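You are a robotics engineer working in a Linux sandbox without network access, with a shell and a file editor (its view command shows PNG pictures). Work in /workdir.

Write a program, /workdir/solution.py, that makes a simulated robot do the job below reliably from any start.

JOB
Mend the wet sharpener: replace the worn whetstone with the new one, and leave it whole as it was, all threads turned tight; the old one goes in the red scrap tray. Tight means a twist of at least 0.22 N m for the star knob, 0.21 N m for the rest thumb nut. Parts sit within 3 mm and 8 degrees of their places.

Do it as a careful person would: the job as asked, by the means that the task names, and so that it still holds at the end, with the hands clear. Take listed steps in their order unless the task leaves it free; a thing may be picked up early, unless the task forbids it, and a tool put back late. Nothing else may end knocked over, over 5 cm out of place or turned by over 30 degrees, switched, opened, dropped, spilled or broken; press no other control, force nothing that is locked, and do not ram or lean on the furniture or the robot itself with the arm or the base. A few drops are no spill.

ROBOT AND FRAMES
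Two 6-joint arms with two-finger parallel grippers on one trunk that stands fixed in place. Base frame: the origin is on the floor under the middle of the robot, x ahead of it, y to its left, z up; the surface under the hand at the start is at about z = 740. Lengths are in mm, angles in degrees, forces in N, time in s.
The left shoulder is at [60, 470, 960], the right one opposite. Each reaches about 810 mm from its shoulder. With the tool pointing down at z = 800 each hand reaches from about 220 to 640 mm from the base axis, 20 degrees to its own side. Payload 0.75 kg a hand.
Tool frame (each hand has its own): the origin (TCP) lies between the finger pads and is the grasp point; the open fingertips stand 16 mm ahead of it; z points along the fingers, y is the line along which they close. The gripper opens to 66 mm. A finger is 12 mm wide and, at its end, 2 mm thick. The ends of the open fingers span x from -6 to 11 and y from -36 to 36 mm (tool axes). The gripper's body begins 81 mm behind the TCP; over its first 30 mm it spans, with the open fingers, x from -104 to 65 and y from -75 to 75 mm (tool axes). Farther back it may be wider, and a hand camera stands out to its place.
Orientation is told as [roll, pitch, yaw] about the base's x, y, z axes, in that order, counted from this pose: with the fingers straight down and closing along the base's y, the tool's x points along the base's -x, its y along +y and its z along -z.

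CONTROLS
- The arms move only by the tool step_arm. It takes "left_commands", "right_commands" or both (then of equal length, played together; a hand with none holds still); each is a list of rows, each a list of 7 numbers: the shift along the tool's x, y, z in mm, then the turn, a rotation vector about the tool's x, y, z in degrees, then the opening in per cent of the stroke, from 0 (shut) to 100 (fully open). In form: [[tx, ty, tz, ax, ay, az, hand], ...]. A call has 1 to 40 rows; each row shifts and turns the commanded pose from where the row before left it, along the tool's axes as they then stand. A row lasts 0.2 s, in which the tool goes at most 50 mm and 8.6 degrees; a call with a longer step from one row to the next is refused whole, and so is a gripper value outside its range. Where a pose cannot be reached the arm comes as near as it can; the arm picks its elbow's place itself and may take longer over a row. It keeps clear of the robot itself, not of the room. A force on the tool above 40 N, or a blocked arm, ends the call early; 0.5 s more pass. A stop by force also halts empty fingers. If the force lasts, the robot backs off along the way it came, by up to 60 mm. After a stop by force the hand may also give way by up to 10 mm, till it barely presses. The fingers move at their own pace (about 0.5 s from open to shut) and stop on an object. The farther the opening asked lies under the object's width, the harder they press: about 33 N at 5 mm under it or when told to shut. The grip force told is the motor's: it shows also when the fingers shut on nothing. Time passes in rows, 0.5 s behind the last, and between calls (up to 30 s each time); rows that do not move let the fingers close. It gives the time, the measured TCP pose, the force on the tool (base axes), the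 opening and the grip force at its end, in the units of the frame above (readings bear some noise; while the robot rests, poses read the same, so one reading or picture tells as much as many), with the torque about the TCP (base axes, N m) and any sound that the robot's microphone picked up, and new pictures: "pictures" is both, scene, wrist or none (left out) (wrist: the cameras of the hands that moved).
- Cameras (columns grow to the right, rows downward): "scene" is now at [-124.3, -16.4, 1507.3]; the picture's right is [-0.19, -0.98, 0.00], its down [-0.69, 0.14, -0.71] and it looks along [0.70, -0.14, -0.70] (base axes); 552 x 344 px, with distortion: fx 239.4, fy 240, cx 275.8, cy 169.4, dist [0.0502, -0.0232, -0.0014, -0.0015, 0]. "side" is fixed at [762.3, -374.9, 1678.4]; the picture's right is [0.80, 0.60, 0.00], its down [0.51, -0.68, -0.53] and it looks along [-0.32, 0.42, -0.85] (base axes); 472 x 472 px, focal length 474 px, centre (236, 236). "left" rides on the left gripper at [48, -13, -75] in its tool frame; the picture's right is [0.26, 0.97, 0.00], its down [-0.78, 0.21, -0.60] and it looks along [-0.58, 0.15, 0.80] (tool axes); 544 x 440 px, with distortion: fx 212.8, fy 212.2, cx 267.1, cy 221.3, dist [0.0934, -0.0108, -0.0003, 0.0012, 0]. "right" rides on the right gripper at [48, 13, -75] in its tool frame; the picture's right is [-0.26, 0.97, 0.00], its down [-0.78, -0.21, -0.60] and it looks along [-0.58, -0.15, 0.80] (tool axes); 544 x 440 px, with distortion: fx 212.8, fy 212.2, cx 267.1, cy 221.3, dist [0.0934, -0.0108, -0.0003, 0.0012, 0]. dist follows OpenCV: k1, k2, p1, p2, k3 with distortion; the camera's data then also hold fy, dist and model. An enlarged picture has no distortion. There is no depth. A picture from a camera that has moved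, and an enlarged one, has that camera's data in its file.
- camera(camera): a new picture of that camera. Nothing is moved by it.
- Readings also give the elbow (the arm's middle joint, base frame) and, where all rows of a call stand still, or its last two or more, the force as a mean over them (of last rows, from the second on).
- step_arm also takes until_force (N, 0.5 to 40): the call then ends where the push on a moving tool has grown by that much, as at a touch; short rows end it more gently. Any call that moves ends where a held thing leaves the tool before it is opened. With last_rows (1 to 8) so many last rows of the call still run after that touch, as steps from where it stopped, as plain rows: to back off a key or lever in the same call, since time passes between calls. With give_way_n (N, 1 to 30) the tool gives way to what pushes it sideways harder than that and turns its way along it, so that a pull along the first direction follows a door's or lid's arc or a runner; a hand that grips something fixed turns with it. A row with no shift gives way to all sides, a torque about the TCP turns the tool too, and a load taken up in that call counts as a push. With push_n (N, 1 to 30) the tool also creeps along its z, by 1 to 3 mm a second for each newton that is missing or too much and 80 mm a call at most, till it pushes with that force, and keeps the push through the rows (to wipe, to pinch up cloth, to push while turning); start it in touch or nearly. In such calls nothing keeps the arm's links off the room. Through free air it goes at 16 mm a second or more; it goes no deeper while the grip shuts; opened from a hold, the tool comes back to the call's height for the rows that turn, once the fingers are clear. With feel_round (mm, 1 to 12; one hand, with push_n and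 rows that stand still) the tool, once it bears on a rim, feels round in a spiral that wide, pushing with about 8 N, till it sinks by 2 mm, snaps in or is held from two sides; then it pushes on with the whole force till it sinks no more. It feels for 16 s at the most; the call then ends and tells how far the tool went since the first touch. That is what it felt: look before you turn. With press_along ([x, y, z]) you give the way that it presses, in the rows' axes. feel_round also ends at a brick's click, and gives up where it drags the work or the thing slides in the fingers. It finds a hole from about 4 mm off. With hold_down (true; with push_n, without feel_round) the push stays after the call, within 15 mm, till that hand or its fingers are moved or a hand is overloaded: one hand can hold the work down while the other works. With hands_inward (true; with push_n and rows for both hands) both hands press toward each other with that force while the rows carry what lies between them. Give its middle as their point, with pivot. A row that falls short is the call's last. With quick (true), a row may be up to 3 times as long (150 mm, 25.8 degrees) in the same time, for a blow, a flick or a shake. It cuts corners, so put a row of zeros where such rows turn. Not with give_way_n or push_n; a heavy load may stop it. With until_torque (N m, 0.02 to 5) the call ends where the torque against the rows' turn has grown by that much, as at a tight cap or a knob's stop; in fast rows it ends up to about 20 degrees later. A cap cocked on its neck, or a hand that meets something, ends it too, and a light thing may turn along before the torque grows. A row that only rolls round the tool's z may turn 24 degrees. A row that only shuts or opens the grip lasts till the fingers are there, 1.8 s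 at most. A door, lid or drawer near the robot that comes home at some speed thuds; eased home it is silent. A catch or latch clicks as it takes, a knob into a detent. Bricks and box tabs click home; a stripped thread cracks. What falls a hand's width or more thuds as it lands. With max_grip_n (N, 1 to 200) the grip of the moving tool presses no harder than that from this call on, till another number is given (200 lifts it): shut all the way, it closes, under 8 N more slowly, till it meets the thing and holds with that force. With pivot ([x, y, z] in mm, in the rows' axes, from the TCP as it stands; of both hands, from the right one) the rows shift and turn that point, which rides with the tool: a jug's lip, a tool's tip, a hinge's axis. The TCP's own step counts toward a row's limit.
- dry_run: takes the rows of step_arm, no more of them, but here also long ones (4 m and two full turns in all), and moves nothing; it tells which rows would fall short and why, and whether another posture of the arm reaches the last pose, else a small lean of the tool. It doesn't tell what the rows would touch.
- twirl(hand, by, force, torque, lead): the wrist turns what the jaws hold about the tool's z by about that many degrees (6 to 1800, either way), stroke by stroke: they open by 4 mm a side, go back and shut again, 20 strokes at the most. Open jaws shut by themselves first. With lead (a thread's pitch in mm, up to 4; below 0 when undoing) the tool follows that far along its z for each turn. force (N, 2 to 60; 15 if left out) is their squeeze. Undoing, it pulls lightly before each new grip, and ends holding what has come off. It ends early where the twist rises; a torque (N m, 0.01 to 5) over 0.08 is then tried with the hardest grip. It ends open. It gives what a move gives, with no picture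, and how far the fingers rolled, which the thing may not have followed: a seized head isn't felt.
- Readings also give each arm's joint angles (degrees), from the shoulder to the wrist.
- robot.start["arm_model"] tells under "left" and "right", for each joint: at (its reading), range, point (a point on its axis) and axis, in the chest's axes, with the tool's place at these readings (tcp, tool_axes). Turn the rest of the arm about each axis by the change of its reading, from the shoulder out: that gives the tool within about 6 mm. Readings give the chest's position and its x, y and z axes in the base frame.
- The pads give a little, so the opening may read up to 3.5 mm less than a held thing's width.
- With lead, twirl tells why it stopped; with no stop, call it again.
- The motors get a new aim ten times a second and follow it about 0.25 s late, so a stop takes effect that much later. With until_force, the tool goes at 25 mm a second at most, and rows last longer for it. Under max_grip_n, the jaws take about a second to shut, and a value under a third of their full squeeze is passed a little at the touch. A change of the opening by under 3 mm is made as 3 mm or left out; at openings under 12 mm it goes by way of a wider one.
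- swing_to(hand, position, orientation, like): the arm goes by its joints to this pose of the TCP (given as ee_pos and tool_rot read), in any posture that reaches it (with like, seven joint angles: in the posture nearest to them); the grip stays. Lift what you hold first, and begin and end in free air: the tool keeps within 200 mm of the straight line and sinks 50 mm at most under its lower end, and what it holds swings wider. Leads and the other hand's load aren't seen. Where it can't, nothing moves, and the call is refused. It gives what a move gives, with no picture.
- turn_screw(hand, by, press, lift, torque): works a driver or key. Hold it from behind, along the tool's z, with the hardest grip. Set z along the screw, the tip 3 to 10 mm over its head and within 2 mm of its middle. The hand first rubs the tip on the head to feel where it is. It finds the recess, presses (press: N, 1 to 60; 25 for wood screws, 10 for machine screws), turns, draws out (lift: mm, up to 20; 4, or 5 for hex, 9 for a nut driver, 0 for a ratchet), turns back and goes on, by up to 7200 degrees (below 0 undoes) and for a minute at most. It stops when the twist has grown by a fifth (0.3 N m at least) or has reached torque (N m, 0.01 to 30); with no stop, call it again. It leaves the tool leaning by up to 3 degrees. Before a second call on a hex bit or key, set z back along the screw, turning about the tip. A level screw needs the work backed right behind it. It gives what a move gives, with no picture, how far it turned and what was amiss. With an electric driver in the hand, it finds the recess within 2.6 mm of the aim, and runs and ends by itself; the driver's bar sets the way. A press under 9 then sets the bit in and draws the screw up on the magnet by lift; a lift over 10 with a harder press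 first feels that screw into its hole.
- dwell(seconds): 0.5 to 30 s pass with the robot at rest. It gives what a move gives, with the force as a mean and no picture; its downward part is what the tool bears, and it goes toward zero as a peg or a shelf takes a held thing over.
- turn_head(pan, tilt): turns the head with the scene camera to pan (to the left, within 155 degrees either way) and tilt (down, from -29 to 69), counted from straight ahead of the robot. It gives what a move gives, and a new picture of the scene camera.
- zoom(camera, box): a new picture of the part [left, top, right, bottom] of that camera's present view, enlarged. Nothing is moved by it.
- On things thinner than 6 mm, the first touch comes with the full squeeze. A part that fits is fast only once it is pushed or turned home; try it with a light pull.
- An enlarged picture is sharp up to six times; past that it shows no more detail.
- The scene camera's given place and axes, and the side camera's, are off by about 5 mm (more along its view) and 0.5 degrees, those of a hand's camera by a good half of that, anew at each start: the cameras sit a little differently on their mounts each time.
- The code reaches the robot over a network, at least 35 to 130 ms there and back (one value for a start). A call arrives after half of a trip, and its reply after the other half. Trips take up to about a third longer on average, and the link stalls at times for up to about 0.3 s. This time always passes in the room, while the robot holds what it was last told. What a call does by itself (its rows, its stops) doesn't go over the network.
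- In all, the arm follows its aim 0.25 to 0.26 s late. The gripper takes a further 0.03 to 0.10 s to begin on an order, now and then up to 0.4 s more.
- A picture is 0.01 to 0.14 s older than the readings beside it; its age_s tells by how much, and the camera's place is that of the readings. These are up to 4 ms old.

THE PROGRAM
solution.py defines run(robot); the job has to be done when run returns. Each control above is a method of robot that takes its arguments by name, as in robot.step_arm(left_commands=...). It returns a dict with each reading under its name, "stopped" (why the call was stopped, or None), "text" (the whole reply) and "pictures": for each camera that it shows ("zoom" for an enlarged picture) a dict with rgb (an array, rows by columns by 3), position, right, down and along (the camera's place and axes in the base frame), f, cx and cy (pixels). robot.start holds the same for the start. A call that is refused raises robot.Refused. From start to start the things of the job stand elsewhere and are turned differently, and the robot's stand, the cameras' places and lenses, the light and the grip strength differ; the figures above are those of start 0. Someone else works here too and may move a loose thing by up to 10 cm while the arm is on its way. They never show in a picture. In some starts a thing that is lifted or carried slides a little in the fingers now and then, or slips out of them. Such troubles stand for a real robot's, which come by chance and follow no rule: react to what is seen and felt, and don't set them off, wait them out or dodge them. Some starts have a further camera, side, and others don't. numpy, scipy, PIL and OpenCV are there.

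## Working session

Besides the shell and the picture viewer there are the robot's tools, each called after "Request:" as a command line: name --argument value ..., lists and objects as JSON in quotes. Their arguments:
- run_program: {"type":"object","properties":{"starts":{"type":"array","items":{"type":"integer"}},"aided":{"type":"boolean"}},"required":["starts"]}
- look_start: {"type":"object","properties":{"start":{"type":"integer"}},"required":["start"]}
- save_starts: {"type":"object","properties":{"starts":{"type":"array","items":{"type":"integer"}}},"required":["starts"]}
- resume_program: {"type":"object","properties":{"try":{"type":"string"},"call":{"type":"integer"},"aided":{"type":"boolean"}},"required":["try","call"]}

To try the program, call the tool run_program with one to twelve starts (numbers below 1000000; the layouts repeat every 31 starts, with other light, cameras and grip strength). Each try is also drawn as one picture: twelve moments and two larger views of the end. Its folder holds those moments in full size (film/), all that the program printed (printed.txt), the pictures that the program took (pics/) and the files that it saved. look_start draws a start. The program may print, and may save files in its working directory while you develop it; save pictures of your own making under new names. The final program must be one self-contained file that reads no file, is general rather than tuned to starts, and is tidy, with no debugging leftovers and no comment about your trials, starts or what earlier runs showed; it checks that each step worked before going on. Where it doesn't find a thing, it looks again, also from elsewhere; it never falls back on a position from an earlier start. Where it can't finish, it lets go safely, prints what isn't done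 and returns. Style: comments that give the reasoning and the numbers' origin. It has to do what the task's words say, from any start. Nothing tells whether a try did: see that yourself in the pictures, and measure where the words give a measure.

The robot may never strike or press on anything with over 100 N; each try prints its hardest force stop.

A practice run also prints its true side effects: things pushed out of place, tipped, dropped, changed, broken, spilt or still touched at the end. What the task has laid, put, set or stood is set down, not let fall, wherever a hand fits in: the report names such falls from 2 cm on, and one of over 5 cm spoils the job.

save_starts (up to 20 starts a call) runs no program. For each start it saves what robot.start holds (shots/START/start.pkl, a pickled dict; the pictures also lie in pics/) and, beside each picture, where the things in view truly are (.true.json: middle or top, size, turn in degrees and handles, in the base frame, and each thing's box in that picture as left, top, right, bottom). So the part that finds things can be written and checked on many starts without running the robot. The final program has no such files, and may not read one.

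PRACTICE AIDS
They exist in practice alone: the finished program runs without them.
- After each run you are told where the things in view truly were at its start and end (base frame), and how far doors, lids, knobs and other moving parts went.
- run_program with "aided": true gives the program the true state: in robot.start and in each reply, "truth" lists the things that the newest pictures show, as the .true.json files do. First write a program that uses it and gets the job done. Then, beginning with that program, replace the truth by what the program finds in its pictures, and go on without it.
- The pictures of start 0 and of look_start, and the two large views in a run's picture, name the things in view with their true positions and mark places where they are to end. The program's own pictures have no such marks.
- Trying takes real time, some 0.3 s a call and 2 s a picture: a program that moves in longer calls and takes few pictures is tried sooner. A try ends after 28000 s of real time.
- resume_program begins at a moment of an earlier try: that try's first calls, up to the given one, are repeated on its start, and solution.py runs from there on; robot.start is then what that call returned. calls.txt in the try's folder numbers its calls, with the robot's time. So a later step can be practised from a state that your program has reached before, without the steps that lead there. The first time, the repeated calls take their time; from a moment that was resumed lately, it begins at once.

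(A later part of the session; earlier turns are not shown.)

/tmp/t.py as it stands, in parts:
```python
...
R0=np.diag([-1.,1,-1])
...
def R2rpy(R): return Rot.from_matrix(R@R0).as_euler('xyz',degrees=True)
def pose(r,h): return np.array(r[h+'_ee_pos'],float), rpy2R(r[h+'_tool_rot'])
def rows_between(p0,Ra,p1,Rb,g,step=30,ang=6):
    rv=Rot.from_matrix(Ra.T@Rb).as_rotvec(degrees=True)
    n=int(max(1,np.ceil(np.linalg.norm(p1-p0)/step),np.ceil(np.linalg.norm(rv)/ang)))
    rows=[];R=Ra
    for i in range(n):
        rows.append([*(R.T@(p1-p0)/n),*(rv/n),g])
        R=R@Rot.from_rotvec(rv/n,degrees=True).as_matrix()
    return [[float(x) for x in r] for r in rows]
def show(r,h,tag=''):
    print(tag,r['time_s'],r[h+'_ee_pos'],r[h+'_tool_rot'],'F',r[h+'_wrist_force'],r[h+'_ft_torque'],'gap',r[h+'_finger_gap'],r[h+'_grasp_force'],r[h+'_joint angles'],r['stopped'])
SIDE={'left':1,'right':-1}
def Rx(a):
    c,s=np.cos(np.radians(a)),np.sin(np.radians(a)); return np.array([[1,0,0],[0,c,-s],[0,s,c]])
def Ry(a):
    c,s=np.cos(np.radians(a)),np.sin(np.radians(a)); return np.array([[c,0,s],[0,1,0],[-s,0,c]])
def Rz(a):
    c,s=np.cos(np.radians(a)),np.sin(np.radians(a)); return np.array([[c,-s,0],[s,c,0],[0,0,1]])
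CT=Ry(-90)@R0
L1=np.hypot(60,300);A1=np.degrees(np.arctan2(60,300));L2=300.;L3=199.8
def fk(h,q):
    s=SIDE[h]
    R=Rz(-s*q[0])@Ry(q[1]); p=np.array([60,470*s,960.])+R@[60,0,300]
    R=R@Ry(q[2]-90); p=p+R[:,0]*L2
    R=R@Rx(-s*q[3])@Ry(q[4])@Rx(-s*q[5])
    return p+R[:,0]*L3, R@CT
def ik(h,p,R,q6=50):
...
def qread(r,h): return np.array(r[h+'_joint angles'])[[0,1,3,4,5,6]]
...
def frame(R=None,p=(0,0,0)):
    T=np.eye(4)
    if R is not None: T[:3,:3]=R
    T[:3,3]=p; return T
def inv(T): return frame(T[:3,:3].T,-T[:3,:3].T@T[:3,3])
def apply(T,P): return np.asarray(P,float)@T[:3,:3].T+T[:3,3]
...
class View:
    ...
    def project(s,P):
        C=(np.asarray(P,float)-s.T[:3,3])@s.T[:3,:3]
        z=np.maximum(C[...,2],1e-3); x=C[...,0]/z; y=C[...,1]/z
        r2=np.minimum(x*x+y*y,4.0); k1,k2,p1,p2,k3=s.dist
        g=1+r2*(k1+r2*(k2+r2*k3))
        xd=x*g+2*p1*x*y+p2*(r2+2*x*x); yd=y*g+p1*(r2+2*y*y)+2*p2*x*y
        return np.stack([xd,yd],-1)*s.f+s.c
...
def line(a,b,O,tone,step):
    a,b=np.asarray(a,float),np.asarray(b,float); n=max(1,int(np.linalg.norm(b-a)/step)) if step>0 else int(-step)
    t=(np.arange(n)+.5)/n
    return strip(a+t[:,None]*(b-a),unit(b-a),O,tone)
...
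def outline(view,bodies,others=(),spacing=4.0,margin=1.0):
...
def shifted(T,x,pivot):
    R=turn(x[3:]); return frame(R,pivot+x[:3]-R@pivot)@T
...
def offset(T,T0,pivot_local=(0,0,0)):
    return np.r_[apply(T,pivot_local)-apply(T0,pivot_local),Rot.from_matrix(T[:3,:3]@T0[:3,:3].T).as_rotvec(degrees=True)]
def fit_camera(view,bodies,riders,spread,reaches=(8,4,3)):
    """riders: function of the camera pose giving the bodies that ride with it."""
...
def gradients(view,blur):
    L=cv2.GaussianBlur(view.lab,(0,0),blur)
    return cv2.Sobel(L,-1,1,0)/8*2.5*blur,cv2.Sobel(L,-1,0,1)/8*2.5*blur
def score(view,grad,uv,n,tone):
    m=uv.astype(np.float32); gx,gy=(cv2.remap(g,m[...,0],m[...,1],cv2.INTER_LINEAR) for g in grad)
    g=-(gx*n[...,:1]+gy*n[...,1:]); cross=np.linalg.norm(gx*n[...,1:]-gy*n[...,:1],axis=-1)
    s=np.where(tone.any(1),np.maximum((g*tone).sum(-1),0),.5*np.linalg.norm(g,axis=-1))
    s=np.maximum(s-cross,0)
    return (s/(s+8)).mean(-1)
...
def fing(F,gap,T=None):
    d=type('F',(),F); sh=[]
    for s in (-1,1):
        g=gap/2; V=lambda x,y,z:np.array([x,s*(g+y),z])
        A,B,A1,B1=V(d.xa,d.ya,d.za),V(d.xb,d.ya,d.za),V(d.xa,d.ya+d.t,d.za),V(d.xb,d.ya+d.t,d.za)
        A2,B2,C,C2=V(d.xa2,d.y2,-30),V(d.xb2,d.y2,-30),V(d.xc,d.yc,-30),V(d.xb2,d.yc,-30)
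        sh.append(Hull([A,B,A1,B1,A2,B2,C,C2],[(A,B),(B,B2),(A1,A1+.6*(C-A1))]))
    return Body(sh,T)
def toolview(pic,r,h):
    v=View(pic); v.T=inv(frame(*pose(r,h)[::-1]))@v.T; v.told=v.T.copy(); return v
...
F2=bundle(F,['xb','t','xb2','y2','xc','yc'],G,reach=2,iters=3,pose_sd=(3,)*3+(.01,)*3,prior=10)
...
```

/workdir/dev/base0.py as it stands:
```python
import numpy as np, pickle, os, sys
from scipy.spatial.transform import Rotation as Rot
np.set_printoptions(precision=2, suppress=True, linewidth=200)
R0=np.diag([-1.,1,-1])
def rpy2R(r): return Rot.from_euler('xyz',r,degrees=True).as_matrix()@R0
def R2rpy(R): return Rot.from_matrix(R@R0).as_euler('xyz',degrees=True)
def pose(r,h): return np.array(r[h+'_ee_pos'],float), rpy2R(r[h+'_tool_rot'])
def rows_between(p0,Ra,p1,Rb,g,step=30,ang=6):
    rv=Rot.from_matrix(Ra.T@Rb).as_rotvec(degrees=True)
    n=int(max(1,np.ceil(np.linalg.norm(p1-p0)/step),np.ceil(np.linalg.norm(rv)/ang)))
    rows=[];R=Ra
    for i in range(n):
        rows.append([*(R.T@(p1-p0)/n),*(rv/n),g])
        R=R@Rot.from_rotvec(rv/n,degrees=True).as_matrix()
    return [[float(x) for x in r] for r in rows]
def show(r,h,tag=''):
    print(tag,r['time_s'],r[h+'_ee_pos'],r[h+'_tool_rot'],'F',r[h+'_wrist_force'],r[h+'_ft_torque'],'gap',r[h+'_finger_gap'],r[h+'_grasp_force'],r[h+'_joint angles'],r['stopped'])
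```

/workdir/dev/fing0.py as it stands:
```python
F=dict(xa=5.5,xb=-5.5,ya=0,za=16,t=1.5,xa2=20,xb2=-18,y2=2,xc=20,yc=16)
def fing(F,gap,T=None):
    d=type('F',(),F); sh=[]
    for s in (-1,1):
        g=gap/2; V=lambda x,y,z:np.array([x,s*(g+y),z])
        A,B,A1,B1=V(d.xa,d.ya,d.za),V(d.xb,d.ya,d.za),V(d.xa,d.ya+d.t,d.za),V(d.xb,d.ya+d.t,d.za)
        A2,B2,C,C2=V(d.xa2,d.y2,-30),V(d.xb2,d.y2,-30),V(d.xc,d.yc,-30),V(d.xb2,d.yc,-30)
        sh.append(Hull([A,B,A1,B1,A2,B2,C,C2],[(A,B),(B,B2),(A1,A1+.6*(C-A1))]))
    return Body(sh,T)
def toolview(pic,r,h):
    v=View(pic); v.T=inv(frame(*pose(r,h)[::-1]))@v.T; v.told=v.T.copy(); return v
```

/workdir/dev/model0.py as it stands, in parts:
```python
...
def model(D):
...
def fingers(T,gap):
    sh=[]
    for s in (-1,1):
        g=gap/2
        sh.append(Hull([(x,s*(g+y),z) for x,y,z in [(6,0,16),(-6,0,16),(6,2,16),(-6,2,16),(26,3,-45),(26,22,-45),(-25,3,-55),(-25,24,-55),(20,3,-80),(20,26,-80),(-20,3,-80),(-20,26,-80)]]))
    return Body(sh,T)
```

View /workdir/v/a.png

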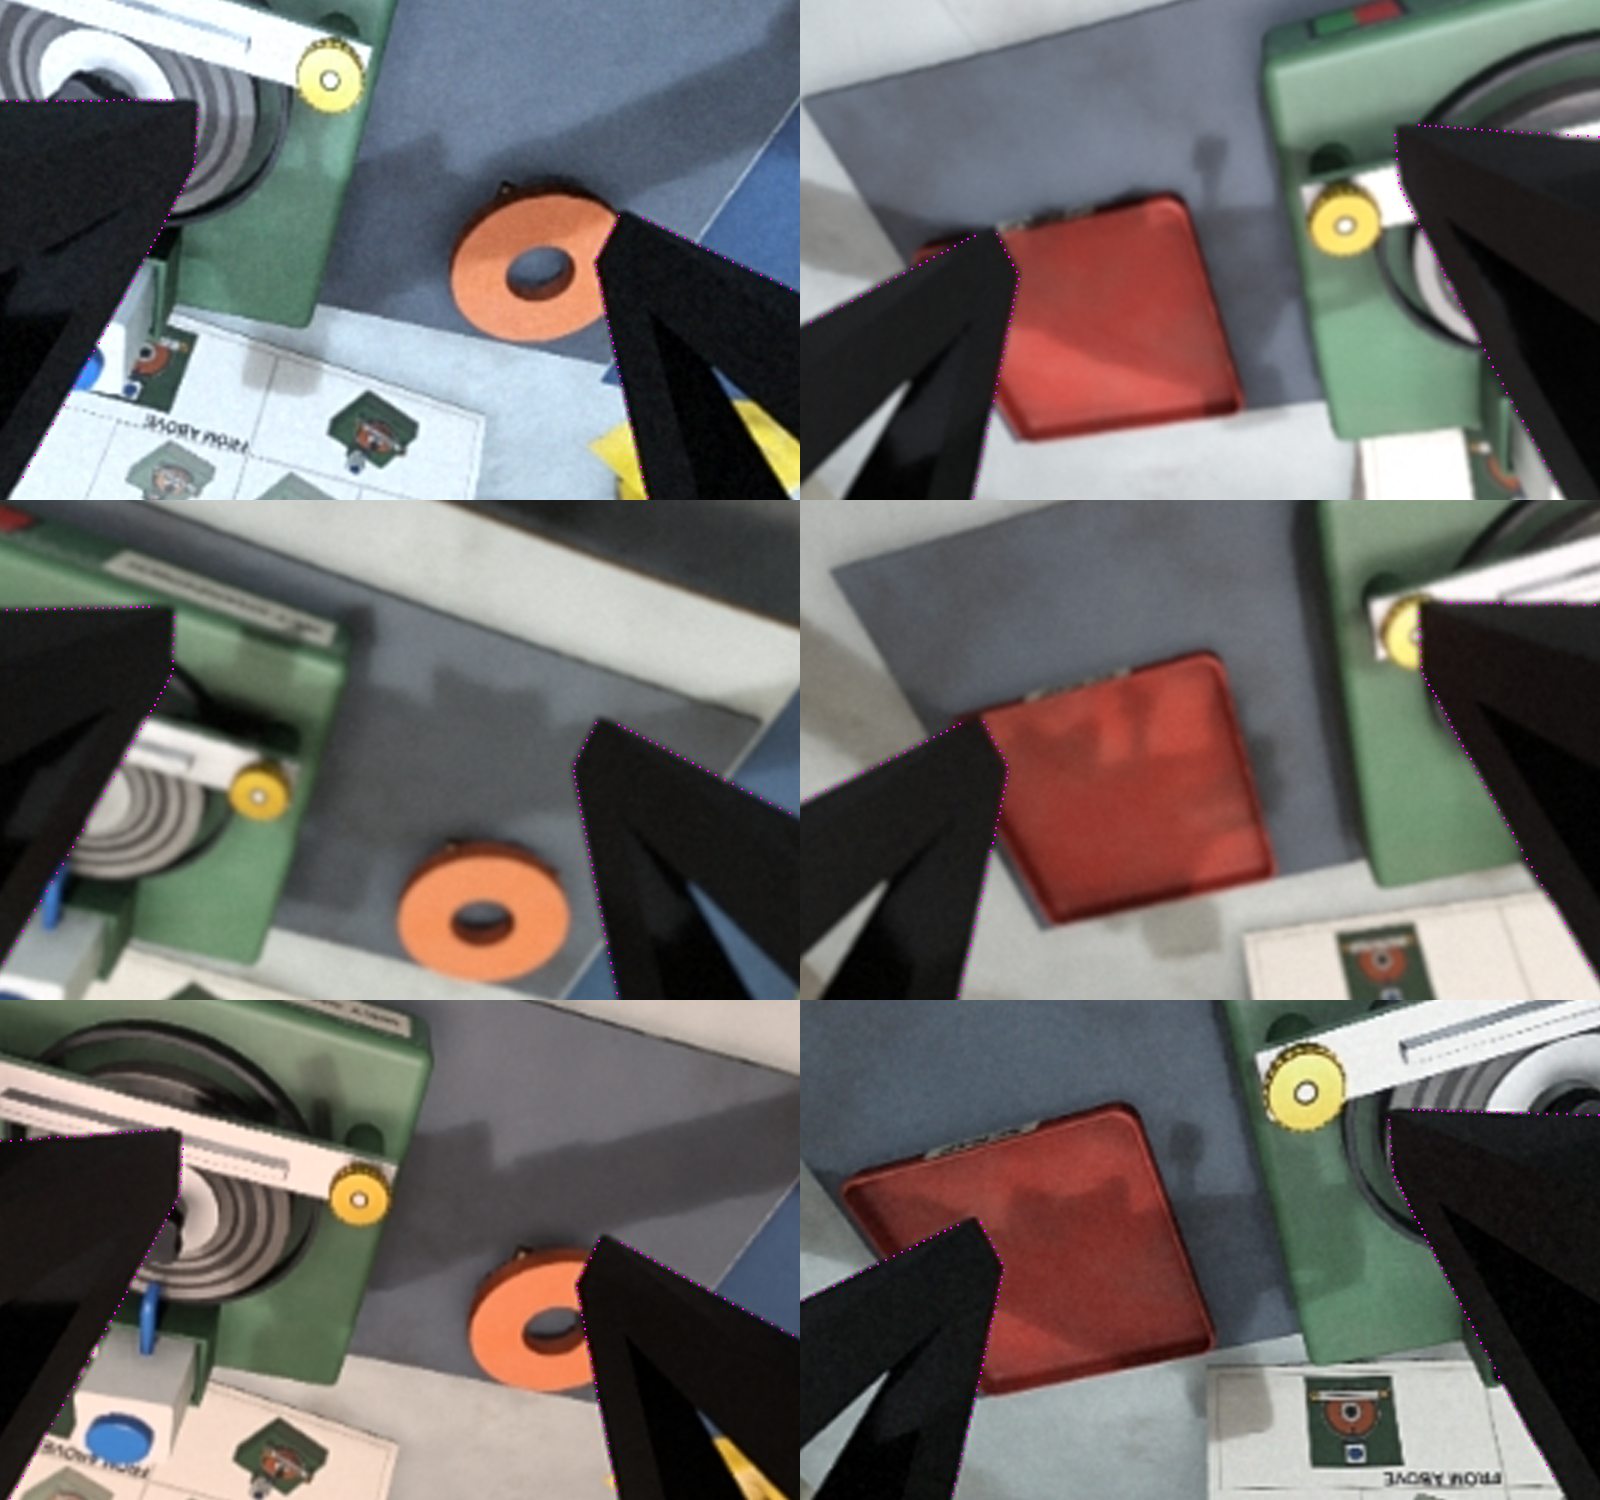

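```bash
cd /workdir; cat dev/base0.py dev/kin.py dev/vis0.py dev/vis1.py dev/model0.py dev/fing0.py - > /tmp/t.py <<'E'
from scipy.optimize import least_squares
D=pickle.load(open('dev/D.pkl','rb'));F=pickle.load(open('dev/F2.pkl','rb'))
D.update(bx0=-100,bx1=149.5,by=119.8,bz1=76,bs=8,px=-47,ox1=179.7,oy=389.7)
out=pickle.load(open('dev/fit0.pkl','rb'))
data={}
for run,K,h,r,T,X,q in out:
    v=View(r['pictures'][h]); v.T=T; M=model(D); M.T=frame(None,[*K,752])
    q=fit_camera(v,[M],lambda T:[fingers(T@X,66)],[15]*3+[5]*3,(4,3,2))
    u=toolview(r['pictures'][h],r,h); B=[fing(F,66)]
    P,uv,n,tone=outline(u,B,spacing=3); grad=gradients(u,1.5)
    g=np.arange(-9,9.1,1.); V=np.array([(a,b,c) for a in g for b in g for c in g[::2]])
    S=score(u,grad,u.project(P[None]-V[:,None]),n,tone); u.T[:3,3]+=V[S.argmax()]
    fit_camera(u,B,lambda T:[],[5]*3+[.05]*3,(4,3))
    data.setdefault(run,[]).append((h,r,v.T,u.T,q[2],v.told))
pickle.dump(data,open('dev/fit1.pkl','wb'))
E
python3 /tmp/t.py
cat dev/base0.py dev/kin.py dev/vis0.py dev/vis1.py - > /tmp/t.py <<'E'
from scipy.optimize import least_squares
data=pickle.load(open('dev/fit1.pkl','rb'))
for run,d in data.items():
    h=d[0][0]; s=SIDE[h]
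    U=np.array([x[3][:3,3] for x in d]); print(run,h,'mount by fingers',np.median(U,0),U.std(0))
    X0=frame(np.array([[0.256*s, -0.7757, -0.577], [0.9667, 0.2055*s, 0.1527*s], [0.0, -0.5968, 0.8024]]),[48.2,-12.7*s,-74.9])
    X0[:3,:3]=Rot.from_matrix(X0[:3,:3]).as_matrix()
    def grav(q):
        a=np.radians(q[1]+A1); b=np.radians(q[1]+q[2]-90); 
        _,R=fk(h,q); z=R[:,2]; er=Rz(-s*q[0])[:,0]
        return np.sin(a),np.cos(b),z@er
    def pred(x,r,mode):
        q=qread(r,h); Tr=frame(*pose(r,h)[::-1]); q=ik(h,*pose(r,h),q[5]) 
        dq=x[:6].copy()
        if 'g' in mode:
            ga,gb,gc=grav(q); dq[1]+=x[18]*ga+x[19]*gb; dq[2]+=x[20]*gb; dq[4]+=x[21]*gc
        if 's' in mode: dq+=x[22:28]*(q-[45,20,80,0,80,50])/100
        T=frame(*fk(h,q+dq)[::-1])
        B=shifted(np.eye(4),x[12:18]*np.r_[[1]*3,['b' in mode]*3]*('t' in mode),np.array([60,470*s,960]))
        return B@T@shifted(X0,x[6:12],X0[:3,3])
    for mode in ('','t','tb','tbg','tbs','tbgs'):
        def res(x):
            o=[offset(pred(x,r,mode),T,apply(inv(X0),[0,0,0]))*[1,1,1,4,4,4] for _,r,T,*_ in d]
            return np.r_[np.ravel(o),x*.02]
        sol=least_squares(res,np.zeros(28)); E=sol.fun[:-28].reshape(-1,6)/[1,1,1,4,4,4]
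        print(mode,'rms',E.std(0),'dq',sol.x[:6],'X',sol.x[6:12]+np.r_[X0[:3,3],0,0,0],'B',sol.x[12:18],sol.x[18:22],sol.x[22:])
E
python3 /tmp/t.py
```

```text
006_start0 left mount by fingers [ 44.12 -12.91 -74.56] [0.05 0.09 0.09]
 rms [0.44 0.21 0.3  0.06 0.11 0.07] dq [ 1.22  0.09  0.21 -2.86 -0.96  2.1 ] X [ 45.42 -13.75 -76.52   0.03   0.1   -0.6 ] B [0. 0. 0. 0. 0. 0.] [0. 0. 0. 0.] [0. 0. 0. 0. 0. 0.]
t rms [0.37 0.18 0.29 0.06 0.1  0.07] dq [ 0.87 -0.09  0.38 -2.88 -0.97  1.83] X [ 45.43 -13.52 -76.05   0.07   0.16  -0.53] B [-1.92 -2.71 -0.11  0.    0.    0.  ] [0. 0. 0. 0.] [0. 0. 0. 0. 0. 0.]
tb rms [0.35 0.18 0.24 0.06 0.1  0.06] dq [ 0.43 -0.21  0.42 -2.67 -0.96  1.82] X [ 45.45 -13.5  -76.16   0.08   0.18  -0.52] B [-1.18 -2.41 -0.43  0.2  -0.14 -0.43] [0. 0. 0. 0.] [0. 0. 0. 0. 0. 0.]
tbg rms [0.35 0.18 0.23 0.05 0.09 0.06] dq [ 0.45  0.48  0.13 -2.68 -0.95  1.83] X [ 45.42 -13.51 -76.28   0.08   0.18  -0.52] B [-0.98 -2.56 -0.73  0.19 -0.14 -0.43] [ 0.08 -0.8   0.36 -0.07] [0. 0. 0. 0. 0. 0.]
tbs rms [0.35 0.2  0.21 0.05 0.1  0.06] dq [ 0.45 -0.59  0.64 -2.69 -0.73  1.8 ] X [ 45.44 -13.46 -75.2    0.09   0.18  -0.54] B [-0.08 -3.78 -1.99  0.12 -0.18 -0.4 ] [-0.  0. -0.  0.] [ 0.66  0.3  -0.1  -0.22 -0.17 -0.04]
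tbgs rms [0.34 0.19 0.2  0.05 0.1  0.06] dq [ 0.43 -0.59  1.25 -2.69 -0.76  1.8 ] X [ 45.45 -13.46 -75.1    0.09   0.18  -0.54] B [-0.16 -3.69 -1.64  0.1  -0.21 -0.41] [-0.46  0.31 -0.62  0.08] [ 0.63  0.89 -0.11 -0.27 -0.08 -0.04]
006_start4 right mount by fingers [ 49.36  13.05 -72.08] [0.03 0.06 0.1 ]
 rms [0.33 0.29 0.41 0.13 0.09 0.09] dq [-0.65  0.36 -0.86  1.22  1.53  1.07] X [ 49.97  13.55 -73.84  -0.06   0.6    0.71] B [0. 0. 0. 0. 0. 0.] [0. 0. 0. 0.] [0. 0. 0. 0. 0. 0.]
t rms [0.3  0.33 0.31 0.11 0.08 0.09] dq [-0.26 -0.12 -0.46  1.23  1.59  1.35] X [ 50.12  13.83 -74.53  -0.02   0.57   0.82] B [ 3.75 -0.86 -2.07  0.    0.    0.  ] [0. 0. 0. 0.] [0. 0. 0. 0. 0. 0.]
tb rms [0.23 0.2  0.25 0.07 0.07 0.08] dq [-0.13 -0.64 -0.62  0.83  1.62  1.36] X [ 50.15  13.81 -74.27   0.01   0.49   0.87] B [ 2.22 -0.01 -1.55 -0.08  0.81 -0.14] [0. 0. 0. 0.] [0. 0. 0. 0. 0. 0.]
tbg rms [0.23 0.21 0.24 0.06 0.07 0.08] dq [-0.14 -1.27 -0.84  0.83  1.64  1.38] X [ 50.16  13.82 -74.63   0.02   0.5    0.86] B [ 2.65  0.27 -2.2  -0.06  0.79 -0.12] [-0.01  0.57  0.32 -0.07] [0. 0. 0. 0. 0. 0.]
tbs rms [0.25 0.2  0.25 0.06 0.07 0.08] dq [-0.13 -0.78 -0.49  0.84  1.75  1.38] X [ 50.14  13.82 -74.53   0.02   0.49   0.85] B [ 3.1   0.67 -2.99 -0.01  0.74 -0.13] [ 0.  0.  0. -0.] [ 0.18  0.26 -0.05 -0.17  0.08 -0.07]
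tbgs rms [0.25 0.19 0.23 0.06 0.07 0.07] dq [-0.1  -4.66  1.01  0.83  2.02  1.38] X [ 50.13  13.82 -73.32   0.02   0.49   0.88] B [ 2.98  0.27 -3.07 -0.03  0.75 -0.12] [ 2.51  2.66 -1.86  0.62] [ 0.4  -3.6   0.33 -0.27  0.87 -0.09]
006_start7 left mount by fingers [ 44.78 -12.69 -66.5 ] [0.06 0.08 0.08]
 rms [0.47 0.4  0.49 0.07 0.09 0.06] dq [-0.   -0.81  0.97  1.26 -1.53 -0.1 ] X [ 46.91 -12.35 -66.74   0.18  -0.33   0.09] B [0. 0. 0. 0. 0. 0.] [0. 0. 0. 0.] [0. 0. 0. 0. 0. 0.]
t rms [0.35 0.19 0.35 0.06 0.09 0.06] dq [-0.3  -0.12  0.06  1.24 -1.34 -0.15] X [ 46.68 -12.49 -67.9    0.2   -0.27   0.32] B [-4.18  1.59 -0.46  0.    0.    0.  ] [0. 0. 0. 0.] [0. 0. 0. 0. 0. 0.]
tb rms [0.34 0.2  0.34 0.06 0.09 0.06] dq [-0.15  0.06  0.08  1.28 -1.36 -0.16] X [ 46.68 -12.5  -67.9    0.19  -0.26   0.33] B [-4.1   1.6  -0.48 -0.13 -0.15  0.16] [0. 0. 0. 0.] [0. 0. 0. 0. 0. 0.]
tbg rms [0.34 0.19 0.33 0.07 0.09 0.06] dq [-0.17 -0.37  0.1   1.29 -1.37 -0.17] X [ 46.69 -12.49 -67.81   0.19  -0.26   0.34] B [-4.43  1.88 -0.1  -0.12 -0.16  0.16] [-0.15  0.61 -0.1   0.04] [0. 0. 0. 0. 0. 0.]
tbs rms [0.33 0.2  0.32 0.06 0.09 0.05] dq [-0.18  0.08  0.18  1.28 -1.1  -0.16] X [ 46.67 -12.49 -66.81   0.24  -0.28   0.33] B [-3.33  0.5  -1.52 -0.42 -0.38  0.17] [ 0. -0. -0.  0.] [ 0.34  0.07 -0.22 -0.82 -0.44 -0.13]
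tbgs rms [0.32 0.18 0.29 0.06 0.09 0.05] dq [-0.19 -1.18  1.86  1.29 -0.97 -0.15] X [ 46.69 -12.5  -66.63   0.23  -0.28   0.32] B [-3.36  0.75 -1.97 -0.39 -0.37  0.16] [-1.53  2.09 -1.87  0.08] [ 0.4   2.29 -0.17 -0.83 -0.28 -0.16]
```

```bash
cd /workdir; cat >> dev/kin.py <<'E'
def jac(h,q):
    p,R=fk(h,q); J=[]
    for j in range(6):
        p2,R2=fk(h,q+np.eye(6)[j]*1e-3); J.append(np.r_[p2-p,Rot.from_matrix(R2@R.T).as_rotvec(degrees=True)]/1e-3)
    return np.array(J).T
def torques(r,h,q):
    J=jac(h,q); return np.degrees(J[:3].T@r[h+'_wrist_force'])/1000+J[3:].T@r[h+'_ft_torque']
E
cat dev/base0.py dev/kin.py - > /tmp/t.py <<'E'
import cv2
W=500;H=260
out=np.full((H*6,W*3,3),255,np.uint8)
for c,run in enumerate(['006_start0','006_start4','006_start7']):
    log=pickle.load(open(f'runs/{run}/log.pkl','rb'))
    D=[];N=[]
    for tag,h,cmd,r in log:
        q=ik(h,*pose(r,h)); qc=ik(h,*cmd); N.append(q-qread(r,h))
        D.append((tag,qc-qread(r,h),torques(r,h,q)))
    print(np.mean(N,0),np.std(N,0))
    for j in range(6):
        ox,oy=c*W+W//2,j*H+H//2
        A=np.array([(a[j],b[j]) for t,a,b in D if abs(a[j])<2]); k=np.polyfit(A[:,0],A[:,1],1); print(run,j,k,np.std(A[:,1]-np.polyval(k,A[:,0])))
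        for k in range(-4,5):
            cv2.line(out,(ox-240,oy-k*50),(ox+240,oy-k*50),(200,200,200) if k else (0,0,0),1) if abs(k)<3 else 0
            cv2.line(out,(ox+k*50,oy-120),(ox+k*50,oy+120),(200,200,200) if k else (0,0,0),1)
        for tag,a,b in D:
            col={'big':(0,0,255),'hold':(0,160,0),'small':(255,0,0)}[tag]
            cv2.circle(out,(int(ox+np.clip(a[j],-2.4,2.4)*100),int(oy-np.clip(b[j]*[1,1,1,2,2,10][j],-2.5,2.5)*50)),2,col,-1)
cv2.imwrite('v/a.png',out)
E
python3 /tmp/t.py
```

```text
[ 0.   -0.1   0.11 -0.03 -0.03  0.06] [0.04 0.05 0.08 0.05 0.07 0.04]
006_start0 0 [-0.3  -0.03] 0.2572605302548237
006_start0 1 [-0.14  0.03] 0.4056534418066214
006_start0 2 [-0.9   0.42] 0.6954670508226516
006_start0 3 [-0.05 -0.01] 0.10381930647382548
006_start0 4 [-0.12  0.04] 0.5794200965446856
006_start0 5 [-0.06  0.01] 0.02647517706112157
[ 0.01 -0.1   0.11 -0.02 -0.03  0.06] [0.04 0.04 0.05 0.05 0.05 0.05]
006_start4 0 [-0.02  0.02] 0.2407711014458503
006_start4 1 [-0.21 -0.01] 0.4107434696473334
006_start4 2 [-1.35  0.56] 0.5898462370332496
006_start4 3 [-0.15  0.05] 0.1030039079444514
006_start4 4 [0.04 0.06] 0.5324157300453733
006_start4 5 [-0.08 -0.01] 0.030740773693118777
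[ 0.01 -0.09  0.11 -0.03 -0.03  0.05] [0.03 0.04 0.06 0.04 0.07 0.05]
006_start7 0 [-0.5  -0.02] 0.24438307823855024
006_start7 1 [-0.1   0.11] 0.41210037530764504
006_start7 2 [-1.5   0.34] 0.5688785246938362
006_start7 3 [-0.13  0.01] 0.11831799459210789
006_start7 4 [-0.18  0.02] 0.5649185742918593
006_start7 5 [-0.08  0.01] 0.030931949599144082
```

View /workdir/v/a.png

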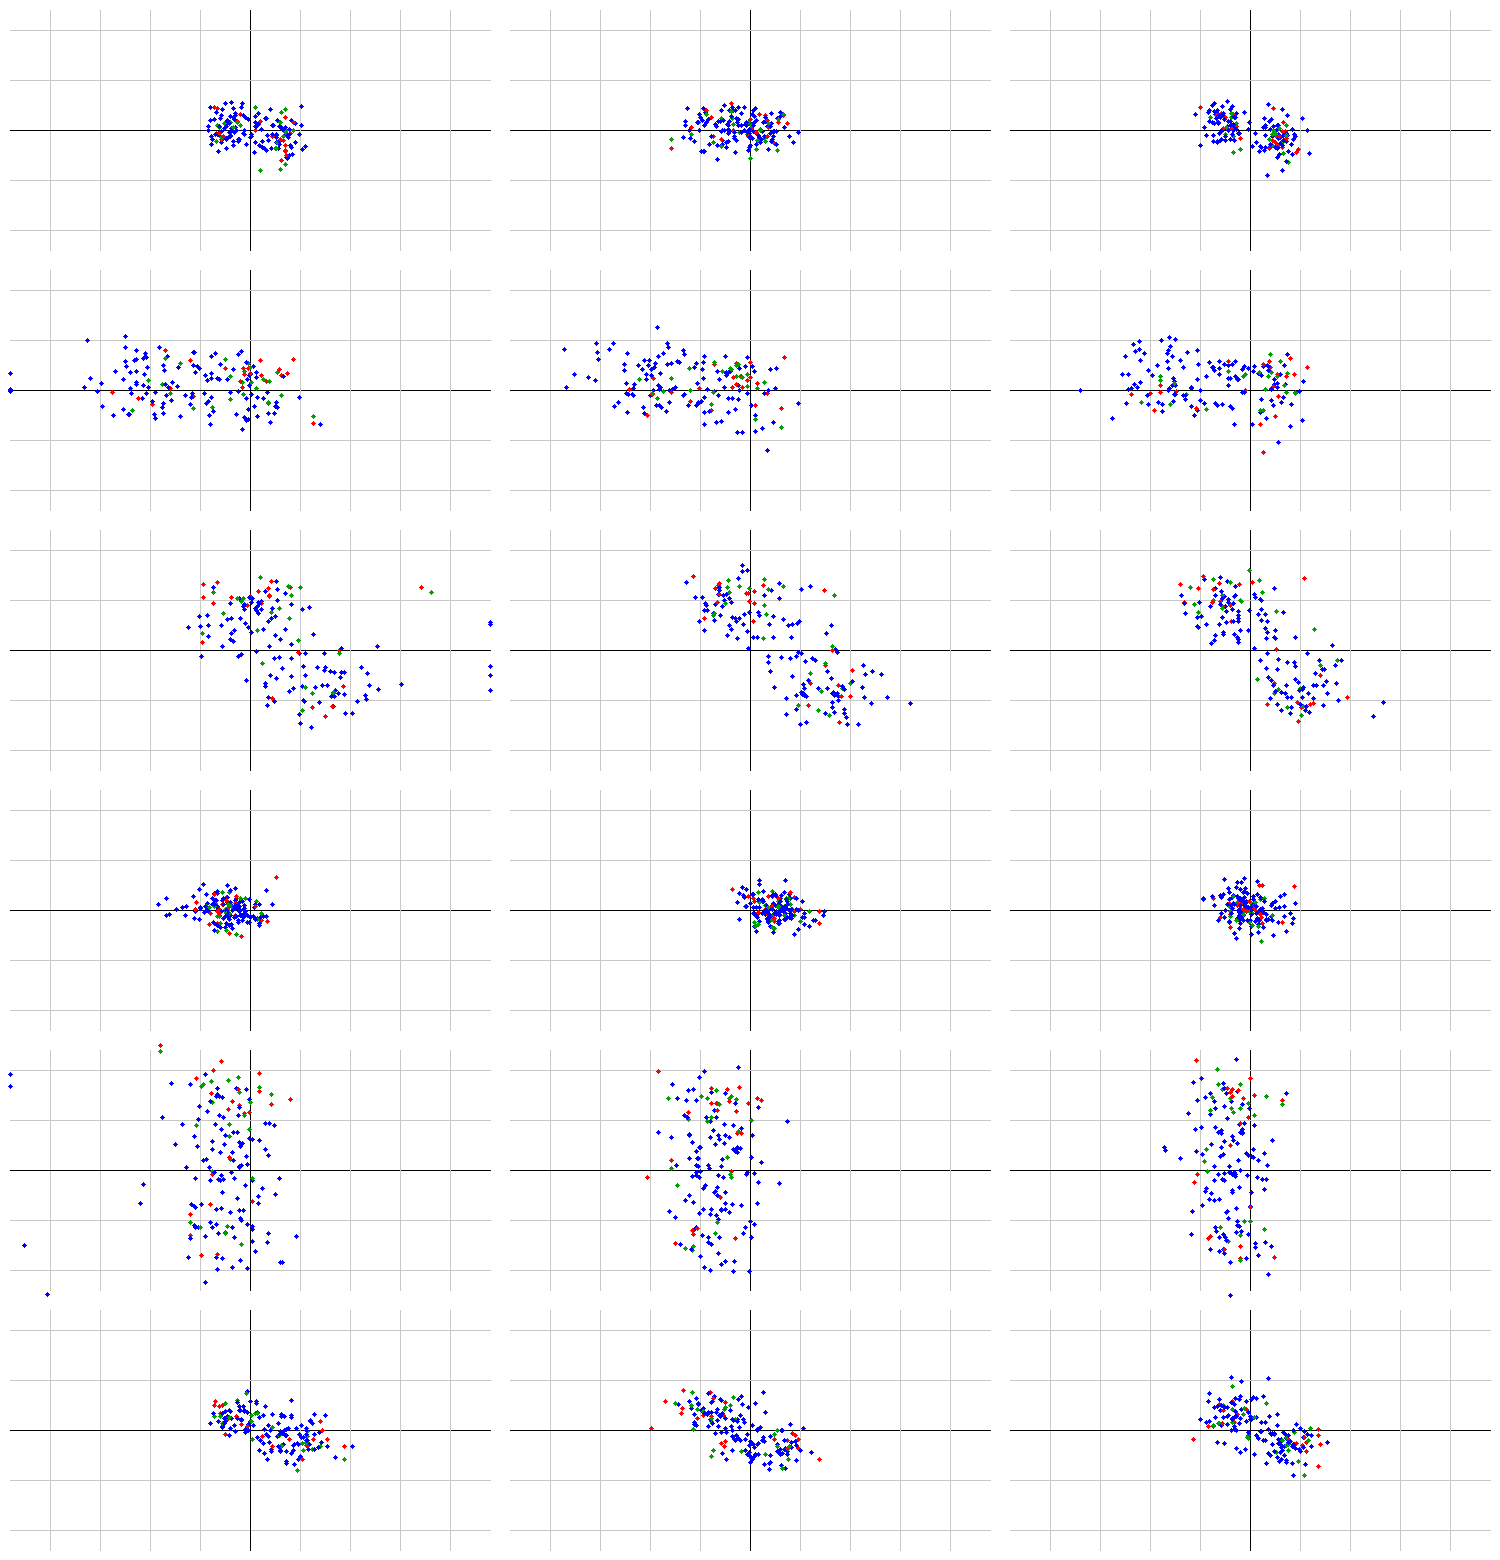

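```bash
cd /workdir; cat dev/base0.py dev/kin.py - > /tmp/t.py <<'E'
from scipy.optimize import least_squares
def fk2(h,q,x):
    s=SIDE[h]
    R=Rz(-s*q[0])@Ry(q[1]); p=np.array([60,470*s,960.])+R@[60+x[0],0,300+x[1]]
    R=R@Ry(q[2]-90); p=p+R[:,0]*(300+x[2])
    R=R@Rx(-s*q[3])@Ry(q[4])@Rx(-s*q[5])
    return p+R[:,0]*(200+x[3]), R@CT
L=[]
for run in ['006_start0','006_start4','006_start7']: L+=pickle.load(open(f'runs/{run}/log.pkl','rb'))
def res(x): return np.ravel([fk2(h,qread(r,h),x)[0]-pose(r,h)[0] for t,h,c,r in L])
s=least_squares(res,np.zeros(4)); print(s.x,s.fun.reshape(-1,3).std(0),s.fun.reshape(-1,3).mean(0))
def res2(x): return res([x[0],0,0,x[1]])
s=least_squares(res2,np.zeros(2)); print(s.x,s.fun.reshape(-1,3).std(0),s.fun.reshape(-1,3).mean(0))
print(np.mean([R2rpy(fk(h,qread(r,h))[1]@pose(r,h)[1].T@R0) for t,h,c,r in L],0),np.std([R2rpy(fk(h,qread(r,h))[1]@pose(r,h)[1].T@R0) for t,h,c,r in L],0))
print(sorted(set(r['left_joint angles'][0] for t,h,c,r in L[:168]))[:60])
print([ (r['right_ee_pos'],r['right_joint angles']) for t,h,c,r in L[40:50]])
E
python3 /tmp/t.py
sed -i 's/L1=np.hypot(60,300);A1=np.degrees(np.arctan2(60,300));L2=300.;L3=199.8/L1=np.hypot(59.55,300);A1=np.degrees(np.arctan2(59.55,300));L2=300.;L3=199.74/; s/R@\[60,0,300\]/R@[59.55,0,300]/' dev/kin.py
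cat dev/base0.py dev/kin.py - > solution.py <<'E'
def run(robot):
    log=[]
    rng=np.random.default_rng(1)
    r=robot.start
    T={t['name']:t for t in r['truth'] if 'centre' in t}
    K=np.array(T['star knob']['centre'])
    h='left' if K[1]>=0 else 'right'; o='right' if h=='left' else 'left'
    s=SIDE[h]
    p,R=pose(r,o)
    robot.step_arm(**{o+'_commands':rows_between(p,R,np.array([300,-300*s,1080.]),R0,100)})
    p0=K+[-30,s*20,70]
    r=robot.swing_to(hand=h,position=p0.tolist(),orientation=[0,0,0]); show(r,h,'swing'); print(p0)
    cmd=(p0,R0)
    def goq(qs,tag):
        nonlocal cmd
        rows=[]
        for q in qs:
            P=fk(h,q); rows+=rows_between(*cmd,*P,100); cmd=P
        r=robot.step_arm(**{h+'_commands':rows})
        log.append((tag,h,qs[-1],{k:v for k,v in r.items() if k!='text'}))
        return ik(h,*pose(r,h))
    q0=ik(h,p0,R0)
    # dither trials
    for amp,n in ((1,6),(1,12),(1.5,10),(.7,8)):
        for i in range(6):
            qt=q0+rng.normal(size=6)*[2,2,3,2,2,5]
            goq([qt],'big')
            b=np.array([.5,.9,.9,.3,.3,.5])*amp*1.5
            q=goq([qt+b*(-1)**k*(1-k/n) for k in range(n+1)],f'dither{amp},{n}')
            print('dither',amp,n,qt-q,fk(h,qt)[0]-fk(h,q)[0])
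    # ramps
    for j,st in enumerate((.1,.15,.15,.1,.1)):
        qc=q0+[0,-.35,.3,0,0,0]; goq([qc],'big')
        for sg in (1,-1):
            o=[]
            for i in range(16):
                qc=qc+np.eye(6)[j]*st*sg; q=goq([qc],'ramp'); o.append(q[j]-q0[j])
            print('ramp',j,sg,np.array(o),q-q0)
    for i in range(3):
        p=p0+rng.normal(size=3)*3
        r=robot.swing_to(hand=h,position=p.tolist(),orientation=[0,0,0]); show(r,h,'swing'); print(p,r['text'][:0])
    pickle.dump(log,open('log.pkl','wb'))
E
```

```text
[-0.42  0.04 -0.   -0.23] [0.24 0.23 0.3 ] [-0.03 -0.02  0.  ]
[-0.41 -0.27] [0.24 0.23 0.3 ] [-0.03 -0.02 -0.  ]
[-0.    0.03 -0.02] [0.05 0.05 0.06]
[36.7, 37.5, 37.8, 37.9, 38.0, 38.3, 38.9, 39.3, 39.6, 39.9, 41.3, 41.4, 45.1, 45.2, 45.8, 46.0, 46.2, 46.3, 46.5, 46.7, 46.8, 46.9, 47.0, 47.1, 47.2, 47.5, 47.6, 48.0, 48.4, 48.5, 48.6, 48.7, 48.8, 48.9, 49.0, 49.1, 49.6, 50.0, 50.1, 50.3, 50.5, 50.6, 50.7, 50.8, 50.9, 51.0, 51.2, 51.4, 52.1, 52.2, 52.3, 52.5, 52.7, 53.0, 53.1, 53.2, 53.3, 53.5, 53.6, 53.7]
[([299.6, -300.4, 1078.2], [34.8, -12.3, 0.0, 100.0, 0.6, 92.5, 35.1]), ([299.6, -300.4, 1078.2], [34.8, -12.3, 0.0, 100.0, 0.6, 92.5, 35.1]), ([299.5, -300.5, 1078.3], [34.8, -12.4, 0.0, 100.0, 0.6, 92.5, 35.1]), ([299.5, -300.5, 1078.3], [34.8, -12.4, 0.0, 100.0, 0.6, 92.5, 35.1]), ([299.5, -300.5, 1078.3], [34.8, -12.4, 0.0, 100.0, 0.6, 92.5, 35.1]), ([299.5, -300.5, 1078.3], [34.8, -12.4, 0.0, 100.0, 0.6, 92.5, 35.1]), ([299.5, -300.5, 1078.4], [34.8, -12.4, 0.0, 100.0, 0.6, 92.5, 35.1]), ([299.5, -300.5, 1078.4], [34.8, -12.4, 0.0, 100.0, 0.6, 92.5, 35.1]), ([299.5, -300.5, 1078.4], [34.8, -12.4, 0.0, 100.0, 0.6, 92.5, 35.1]), ([299.5, -300.6, 1078.4], [34.8, -12.4, 0.0, 100.0, 0.6, 92.5, 35.1])]
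```

Request:
run_program --starts '[0]' --aided true

```text
start 0: the program ran to its end; ended at 246 s after 218 calls; force stops 0; side effects: none; picture: runs/008_start0/film.png
truly, at the start (base frame, mm): new whetstone middle [500.0, 325.0, 774.0], turned -90.0 degrees; stone flange middle [415.0, 50.0, 864.0], turned -90.0 degrees; tool rest middle [368.0, 50.0, 874.0], turned -90.0 degrees; drip feeder middle [507.0, 50.0, 891.0], turned -90.0 degrees; star knob middle [415.0, 50.0, 881.0], turned -90.0 degrees; rest thumb nut middle [368.0, 145.0, 881.0], turned -90.0 degrees; rest thumb nut middle [368.0, -45.0, 881.0], turned -90.0 degrees; worn whetstone middle [415.0, 50.0, 847.0], turned -90.0 degrees; red scrap tray top [485.0, -225.0, 756.0], turned 90.0 degrees; wet sharpener middle [440.0, 50.0, 820.0], turned -90.0 degrees; sharpener board middle [445.0, 50.0, 752.0], turned -90.0 degrees; red scrap tray middle [485.0, -225.0, 763.0], turned -90.0 degrees
truly, at the end (base frame, mm): new whetstone middle [500.0, 325.0, 774.0], turned -90.0 degrees; stone flange middle [415.0, 50.0, 864.0], turned -90.0 degrees; tool rest middle [368.0, 50.0, 874.0], turned -90.0 degrees; drip feeder middle [507.0, 50.0, 891.0], turned -90.0 degrees; star knob middle [415.0, 50.0, 881.0], turned -90.0 degrees; rest thumb nut middle [368.0, 145.0, 881.0], turned -90.0 degrees; rest thumb nut middle [368.0, -45.0, 881.0], turned -90.0 degrees; worn whetstone middle [415.0, 50.0, 847.0], turned -90.0 degrees; red scrap tray top [485.0, -225.0, 756.0], turned 90.0 degrees; wet sharpener middle [440.0, 50.0, 820.0], turned -90.0 degrees; sharpener board middle [445.0, 50.0, 752.0], turned -90.0 degrees; red scrap tray middle [485.0, -225.0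, 763.0], turned -90.0 degrees; sharpener leaflet middle [751.0, 140.0, 873.0], turned -100.0 degrees
ither 1.5 10 [-0.13 -1.34 -0.33  0.09 -0.27 -0.11] [ 2.31 -1.62 13.44]
dither 1.5 10 [-0.21 -1.38 -0.92 -0.05  0.3  -0.33] [ 3.05 -0.33 17.9 ]
dither 1.5 10 [-0.19 -1.5  -0.55  0.1   0.55 -0.1 ] [ 2.18 -0.59 16.09]
dither 0.7 8 [-0.17 -1.63 -0.82  0.03 -0.03 -0.1 ] [ 3.19 -1.93 19.21]
dither 0.7 8 [-0.28 -1.46 -0.62  0.12 -0.1  -0.02] [ 3.5  -0.9  16.91]
dither 0.7 8 [-0.08 -1.81 -0.41  0.15 -0.29 -0.14] [ 0.6  -0.47 18.75]
dither 0.7 8 [-0.19 -0.76 -1.08  0.12  0.64 -0.05] [ 2.45 -0.69 12.68]
dither 0.7 8 [-0.15 -1.34 -0.73 -0.15  0.29 -0.26] [ 2.93 -0.64 15.95]
dither 0.7 8 [-0.22 -1.67 -0.77  0.19  0.13 -0.04] [ 2.13 -0.48 19.55]
ramp 0 1 [0.25 0.25 0.23 0.23 0.28 0.46 0.54 0.66 0.68 0.89 0.9  1.07 1.15 1.19 1.28 1.35] [ 1.35  0.45  1.22  0.06 -0.47  0.23]
ramp 0 -1 [1.36 1.36 1.33 1.33 1.33 1.36 1.35 1.34 1.26 1.05 1.04 0.88 0.71 0.64 0.58 0.41] [ 0.41  0.59  0.73  0.06 -0.12  0.1 ]
ramp 1 1 [0.58 0.55 0.59 0.7  0.8  0.82 1.17 1.21 1.52 1.54 1.85 1.83 1.96 2.17 2.38 2.55] [ 0.34  2.55  0.95 -0.35 -0.05  0.13]
ramp 1 -1 [2.53 2.55 2.53 2.6  2.54 2.54 2.5  2.46 2.5  2.49 2.47 2.39 2.38 2.31 1.86 1.85] [ 0.28  1.85  0.84 -0.03 -0.27  0.06]
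ramp 2 1 [0.96 1.43 1.49 1.52 1.54 2.02 1.92 1.95 2.44 2.71 2.77 2.97 3.01 3.01 3.04 3.34] [ 0.29  1.26  3.34 -0.23 -0.3   0.44]
ramp 2 -1 [3.33 3.53 3.35 3.03 2.95 2.83 2.9  2.87 2.48 2.2  2.05 1.96 1.64 1.53 1.22 0.9 ] [ 0.25  1.05  0.9  -0.14 -0.01  0.35]
ramp 3 1 [-0.11 -0.05 -0.05 -0.05  0.45  0.45  0.47  0.47  0.83  0.89  0.89  0.83  0.83  1.33  1.27  1.27] [ 0.24  0.92  1.14  1.27 -0.28  0.29]
ramp 3 -1 [1.27 1.28 1.35 1.21 1.21 1.21 1.21 1.13 0.99 0.66 0.66 0.26 0.2  0.2  0.18 0.2 ] [ 0.21  0.85  0.98  0.2  -0.01  0.27]
ramp 4 1 [ 0.05  0.09 -0.06  0.56  0.23  0.22  0.15  0.76  0.89  0.94  0.95  0.98  1.11  1.11  1.12  1.12] [ 0.18  0.79  1.08 -0.1   1.12  0.25]
ramp 4 -1 [ 1.11  1.12  1.14  1.17  1.23  0.98  1.01  1.08  1.02  0.67  0.57  0.6   0.59  0.62 -0.14 -0.27] [ 0.2   0.75  0.94  0.01 -0.27  0.29]
swing 243.9 [382.6, 70.5, 940.9] [1.0, 0.8, 0.1] F [-3.5, 3.8, -0.4] [-0.02, -0.04, 0.02] gap 65.9 0.0 [51.1, 34.7, 0.0, 61.4, 0.1, 85.1, 51.1] None
[386.53  68.74 950.31] 
swing 244.7 [383.7, 69.8, 940.0] [0.7, 0.6, 0.0] F [0.4, -1.5, 1.0] [0.03, 0.01, 0.04] gap 65.9 0.1 [51.0, 34.7, 0.0, 61.6, 0.1, 84.7, 50.9] None
[386.28  70.85 947.52] 
swing 245.6 [383.5, 70.4, 938.6] [1.0, 0.8, 0.0] F [-2.6, 4.4, -0.2] [-0.04, -0.05, 0.02] gap 65.9 0.0 [51.0, 34.9, 0.0, 61.5, 0.1, 84.9, 50.9] None
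[387.5   68.23 947.83]
```

```bash
cd /workdir; D=$(ls -d runs/* | tail -1); cat $D/printed.txt | head -30
```

```text
swing 3.5 [383.5, 75.5, 942.1] [1.2, 1.0, 0.0] F [-2.2, 2.0, -0.2] [0.0, 0.06, 0.0] gap 65.9 0.0 [50.6, 34.1, 0.0, 62.2, 0.0, 85.2, 50.6] None
[385.  70. 951.]
dither 1 6 [-0.07 -1.14 -0.29  0.05 -0.14 -0.02] [ 1.83 -1.57 11.4 ]
dither 1 6 [ 0.02 -1.25 -0.56  0.13 -0.17 -0.14] [ 1.89 -3.17 13.89]
dither 1 6 [ 0.06 -1.48 -0.36  0.04 -0.05  0.06] [ 0.57 -1.75 15.31]
dither 1 6 [ 0.04 -1.41 -0.92  0.03  0.36  0.04] [ 1.45 -2.36 17.13]
dither 1 6 [ 0.08 -1.37 -0.76  0.12  0.27 -0.06] [ 0.13 -1.73 16.37]
dither 1 6 [-0.07 -1.05 -0.21  0.15 -0.29 -0.15] [ 1.   -1.22 10.62]
dither 1 12 [ 0.08 -1.3  -0.28 -0.07 -0.41  0.16] [ 1.05 -1.96 13.43]
dither 1 12 [ 0.1  -0.99 -0.66  0.01  0.04 -0.07] [ 0.74 -2.38 12.37]
dither 1 12 [ 0.06 -0.98 -1.    0.05  0.07 -0.19] [ 2.34 -4.09 13.5 ]
dither 1 12 [-0.02 -1.23 -0.53 -0.17  0.02 -0.03] [ 2.03 -1.39 13.83]
dither 1 12 [ 0.03 -1.04 -0.66  0.08  0.13 -0.01] [ 0.91 -2.01 13.04]
dither 1 12 [ 0.05 -1.14 -0.43 -0.04 -0.15  0.12] [ 1.08 -1.91 12.64]
dither 1.5 10 [-0.02 -1.07 -0.58  0.02  0.07  0.14] [ 1.95 -2.05 12.52]
dither 1.5 10 [-0.16 -1.02 -0.92  0.1   0.26 -0.18] [ 2.93 -1.84 14.07]
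dither 1.5 10 [ 0.02 -1.24 -1.17  0.01  0.38  0.01] [ 2.13 -3.13 17.24]
dither 1.5 10 [-0.13 -1.34 -0.33  0.09 -0.27 -0.11] [ 2.31 -1.62 13.44]
dither 1.5 10 [-0.21 -1.38 -0.92 -0.05  0.3  -0.33] [ 3.05 -0.33 17.9 ]
dither 1.5 10 [-0.19 -1.5  -0.55  0.1   0.55 -0.1 ] [ 2.18 -0.59 16.09]
dither 0.7 8 [-0.17 -1.63 -0.82  0.03 -0.03 -0.1 ] [ 3.19 -1.93 19.21]
dither 0.7 8 [-0.28 -1.46 -0.62  0.12 -0.1  -0.02] [ 3.5  -0.9  16.91]
dither 0.7 8 [-0.08 -1.81 -0.41  0.15 -0.29 -0.14] [ 0.6  -0.47 18.75]
dither 0.7 8 [-0.19 -0.76 -1.08  0.12  0.64 -0.05] [ 2.45 -0.69 12.68]
dither 0.7 8 [-0.15 -1.34 -0.73 -0.15  0.29 -0.26] [ 2.93 -0.64 15.95]
dither 0.7 8 [-0.22 -1.67 -0.77  0.19  0.13 -0.04] [ 2.13 -0.48 19.55]
ramp 0 1 [0.25 0.25 0.23 0.23 0.28 0.46 0.54 0.66 0.68 0.89 0.9  1.07 1.15 1.19 1.28 1.35] [ 1.35  0.45  1.22  0.06 -0.47  0.23]
ramp 0 -1 [1.36 1.36 1.33 1.33 1.33 1.36 1.35 1.34 1.26 1.05 1.04 0.88 0.71 0.64 0.58 0.41] [ 0.41  0.59  0.73  0.06 -0.12  0.1 ]
ramp 1 1 [0.58 0.55 0.59 0.7  0.8  0.82 1.17 1.21 1.52 1.54 1.85 1.83 1.96 2.17 2.38 2.55] [ 0.34  2.55  0.95 -0.35 -0.05  0.13]
ramp 1 -1 [2.53 2.55 2.53 2.6  2.54 2.54 2.5  2.46 2.5  2.49 2.47 2.39 2.38 2.31 1.86 1.85] [ 0.28  1.85  0.84 -0.03 -0.27  0.06]
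```

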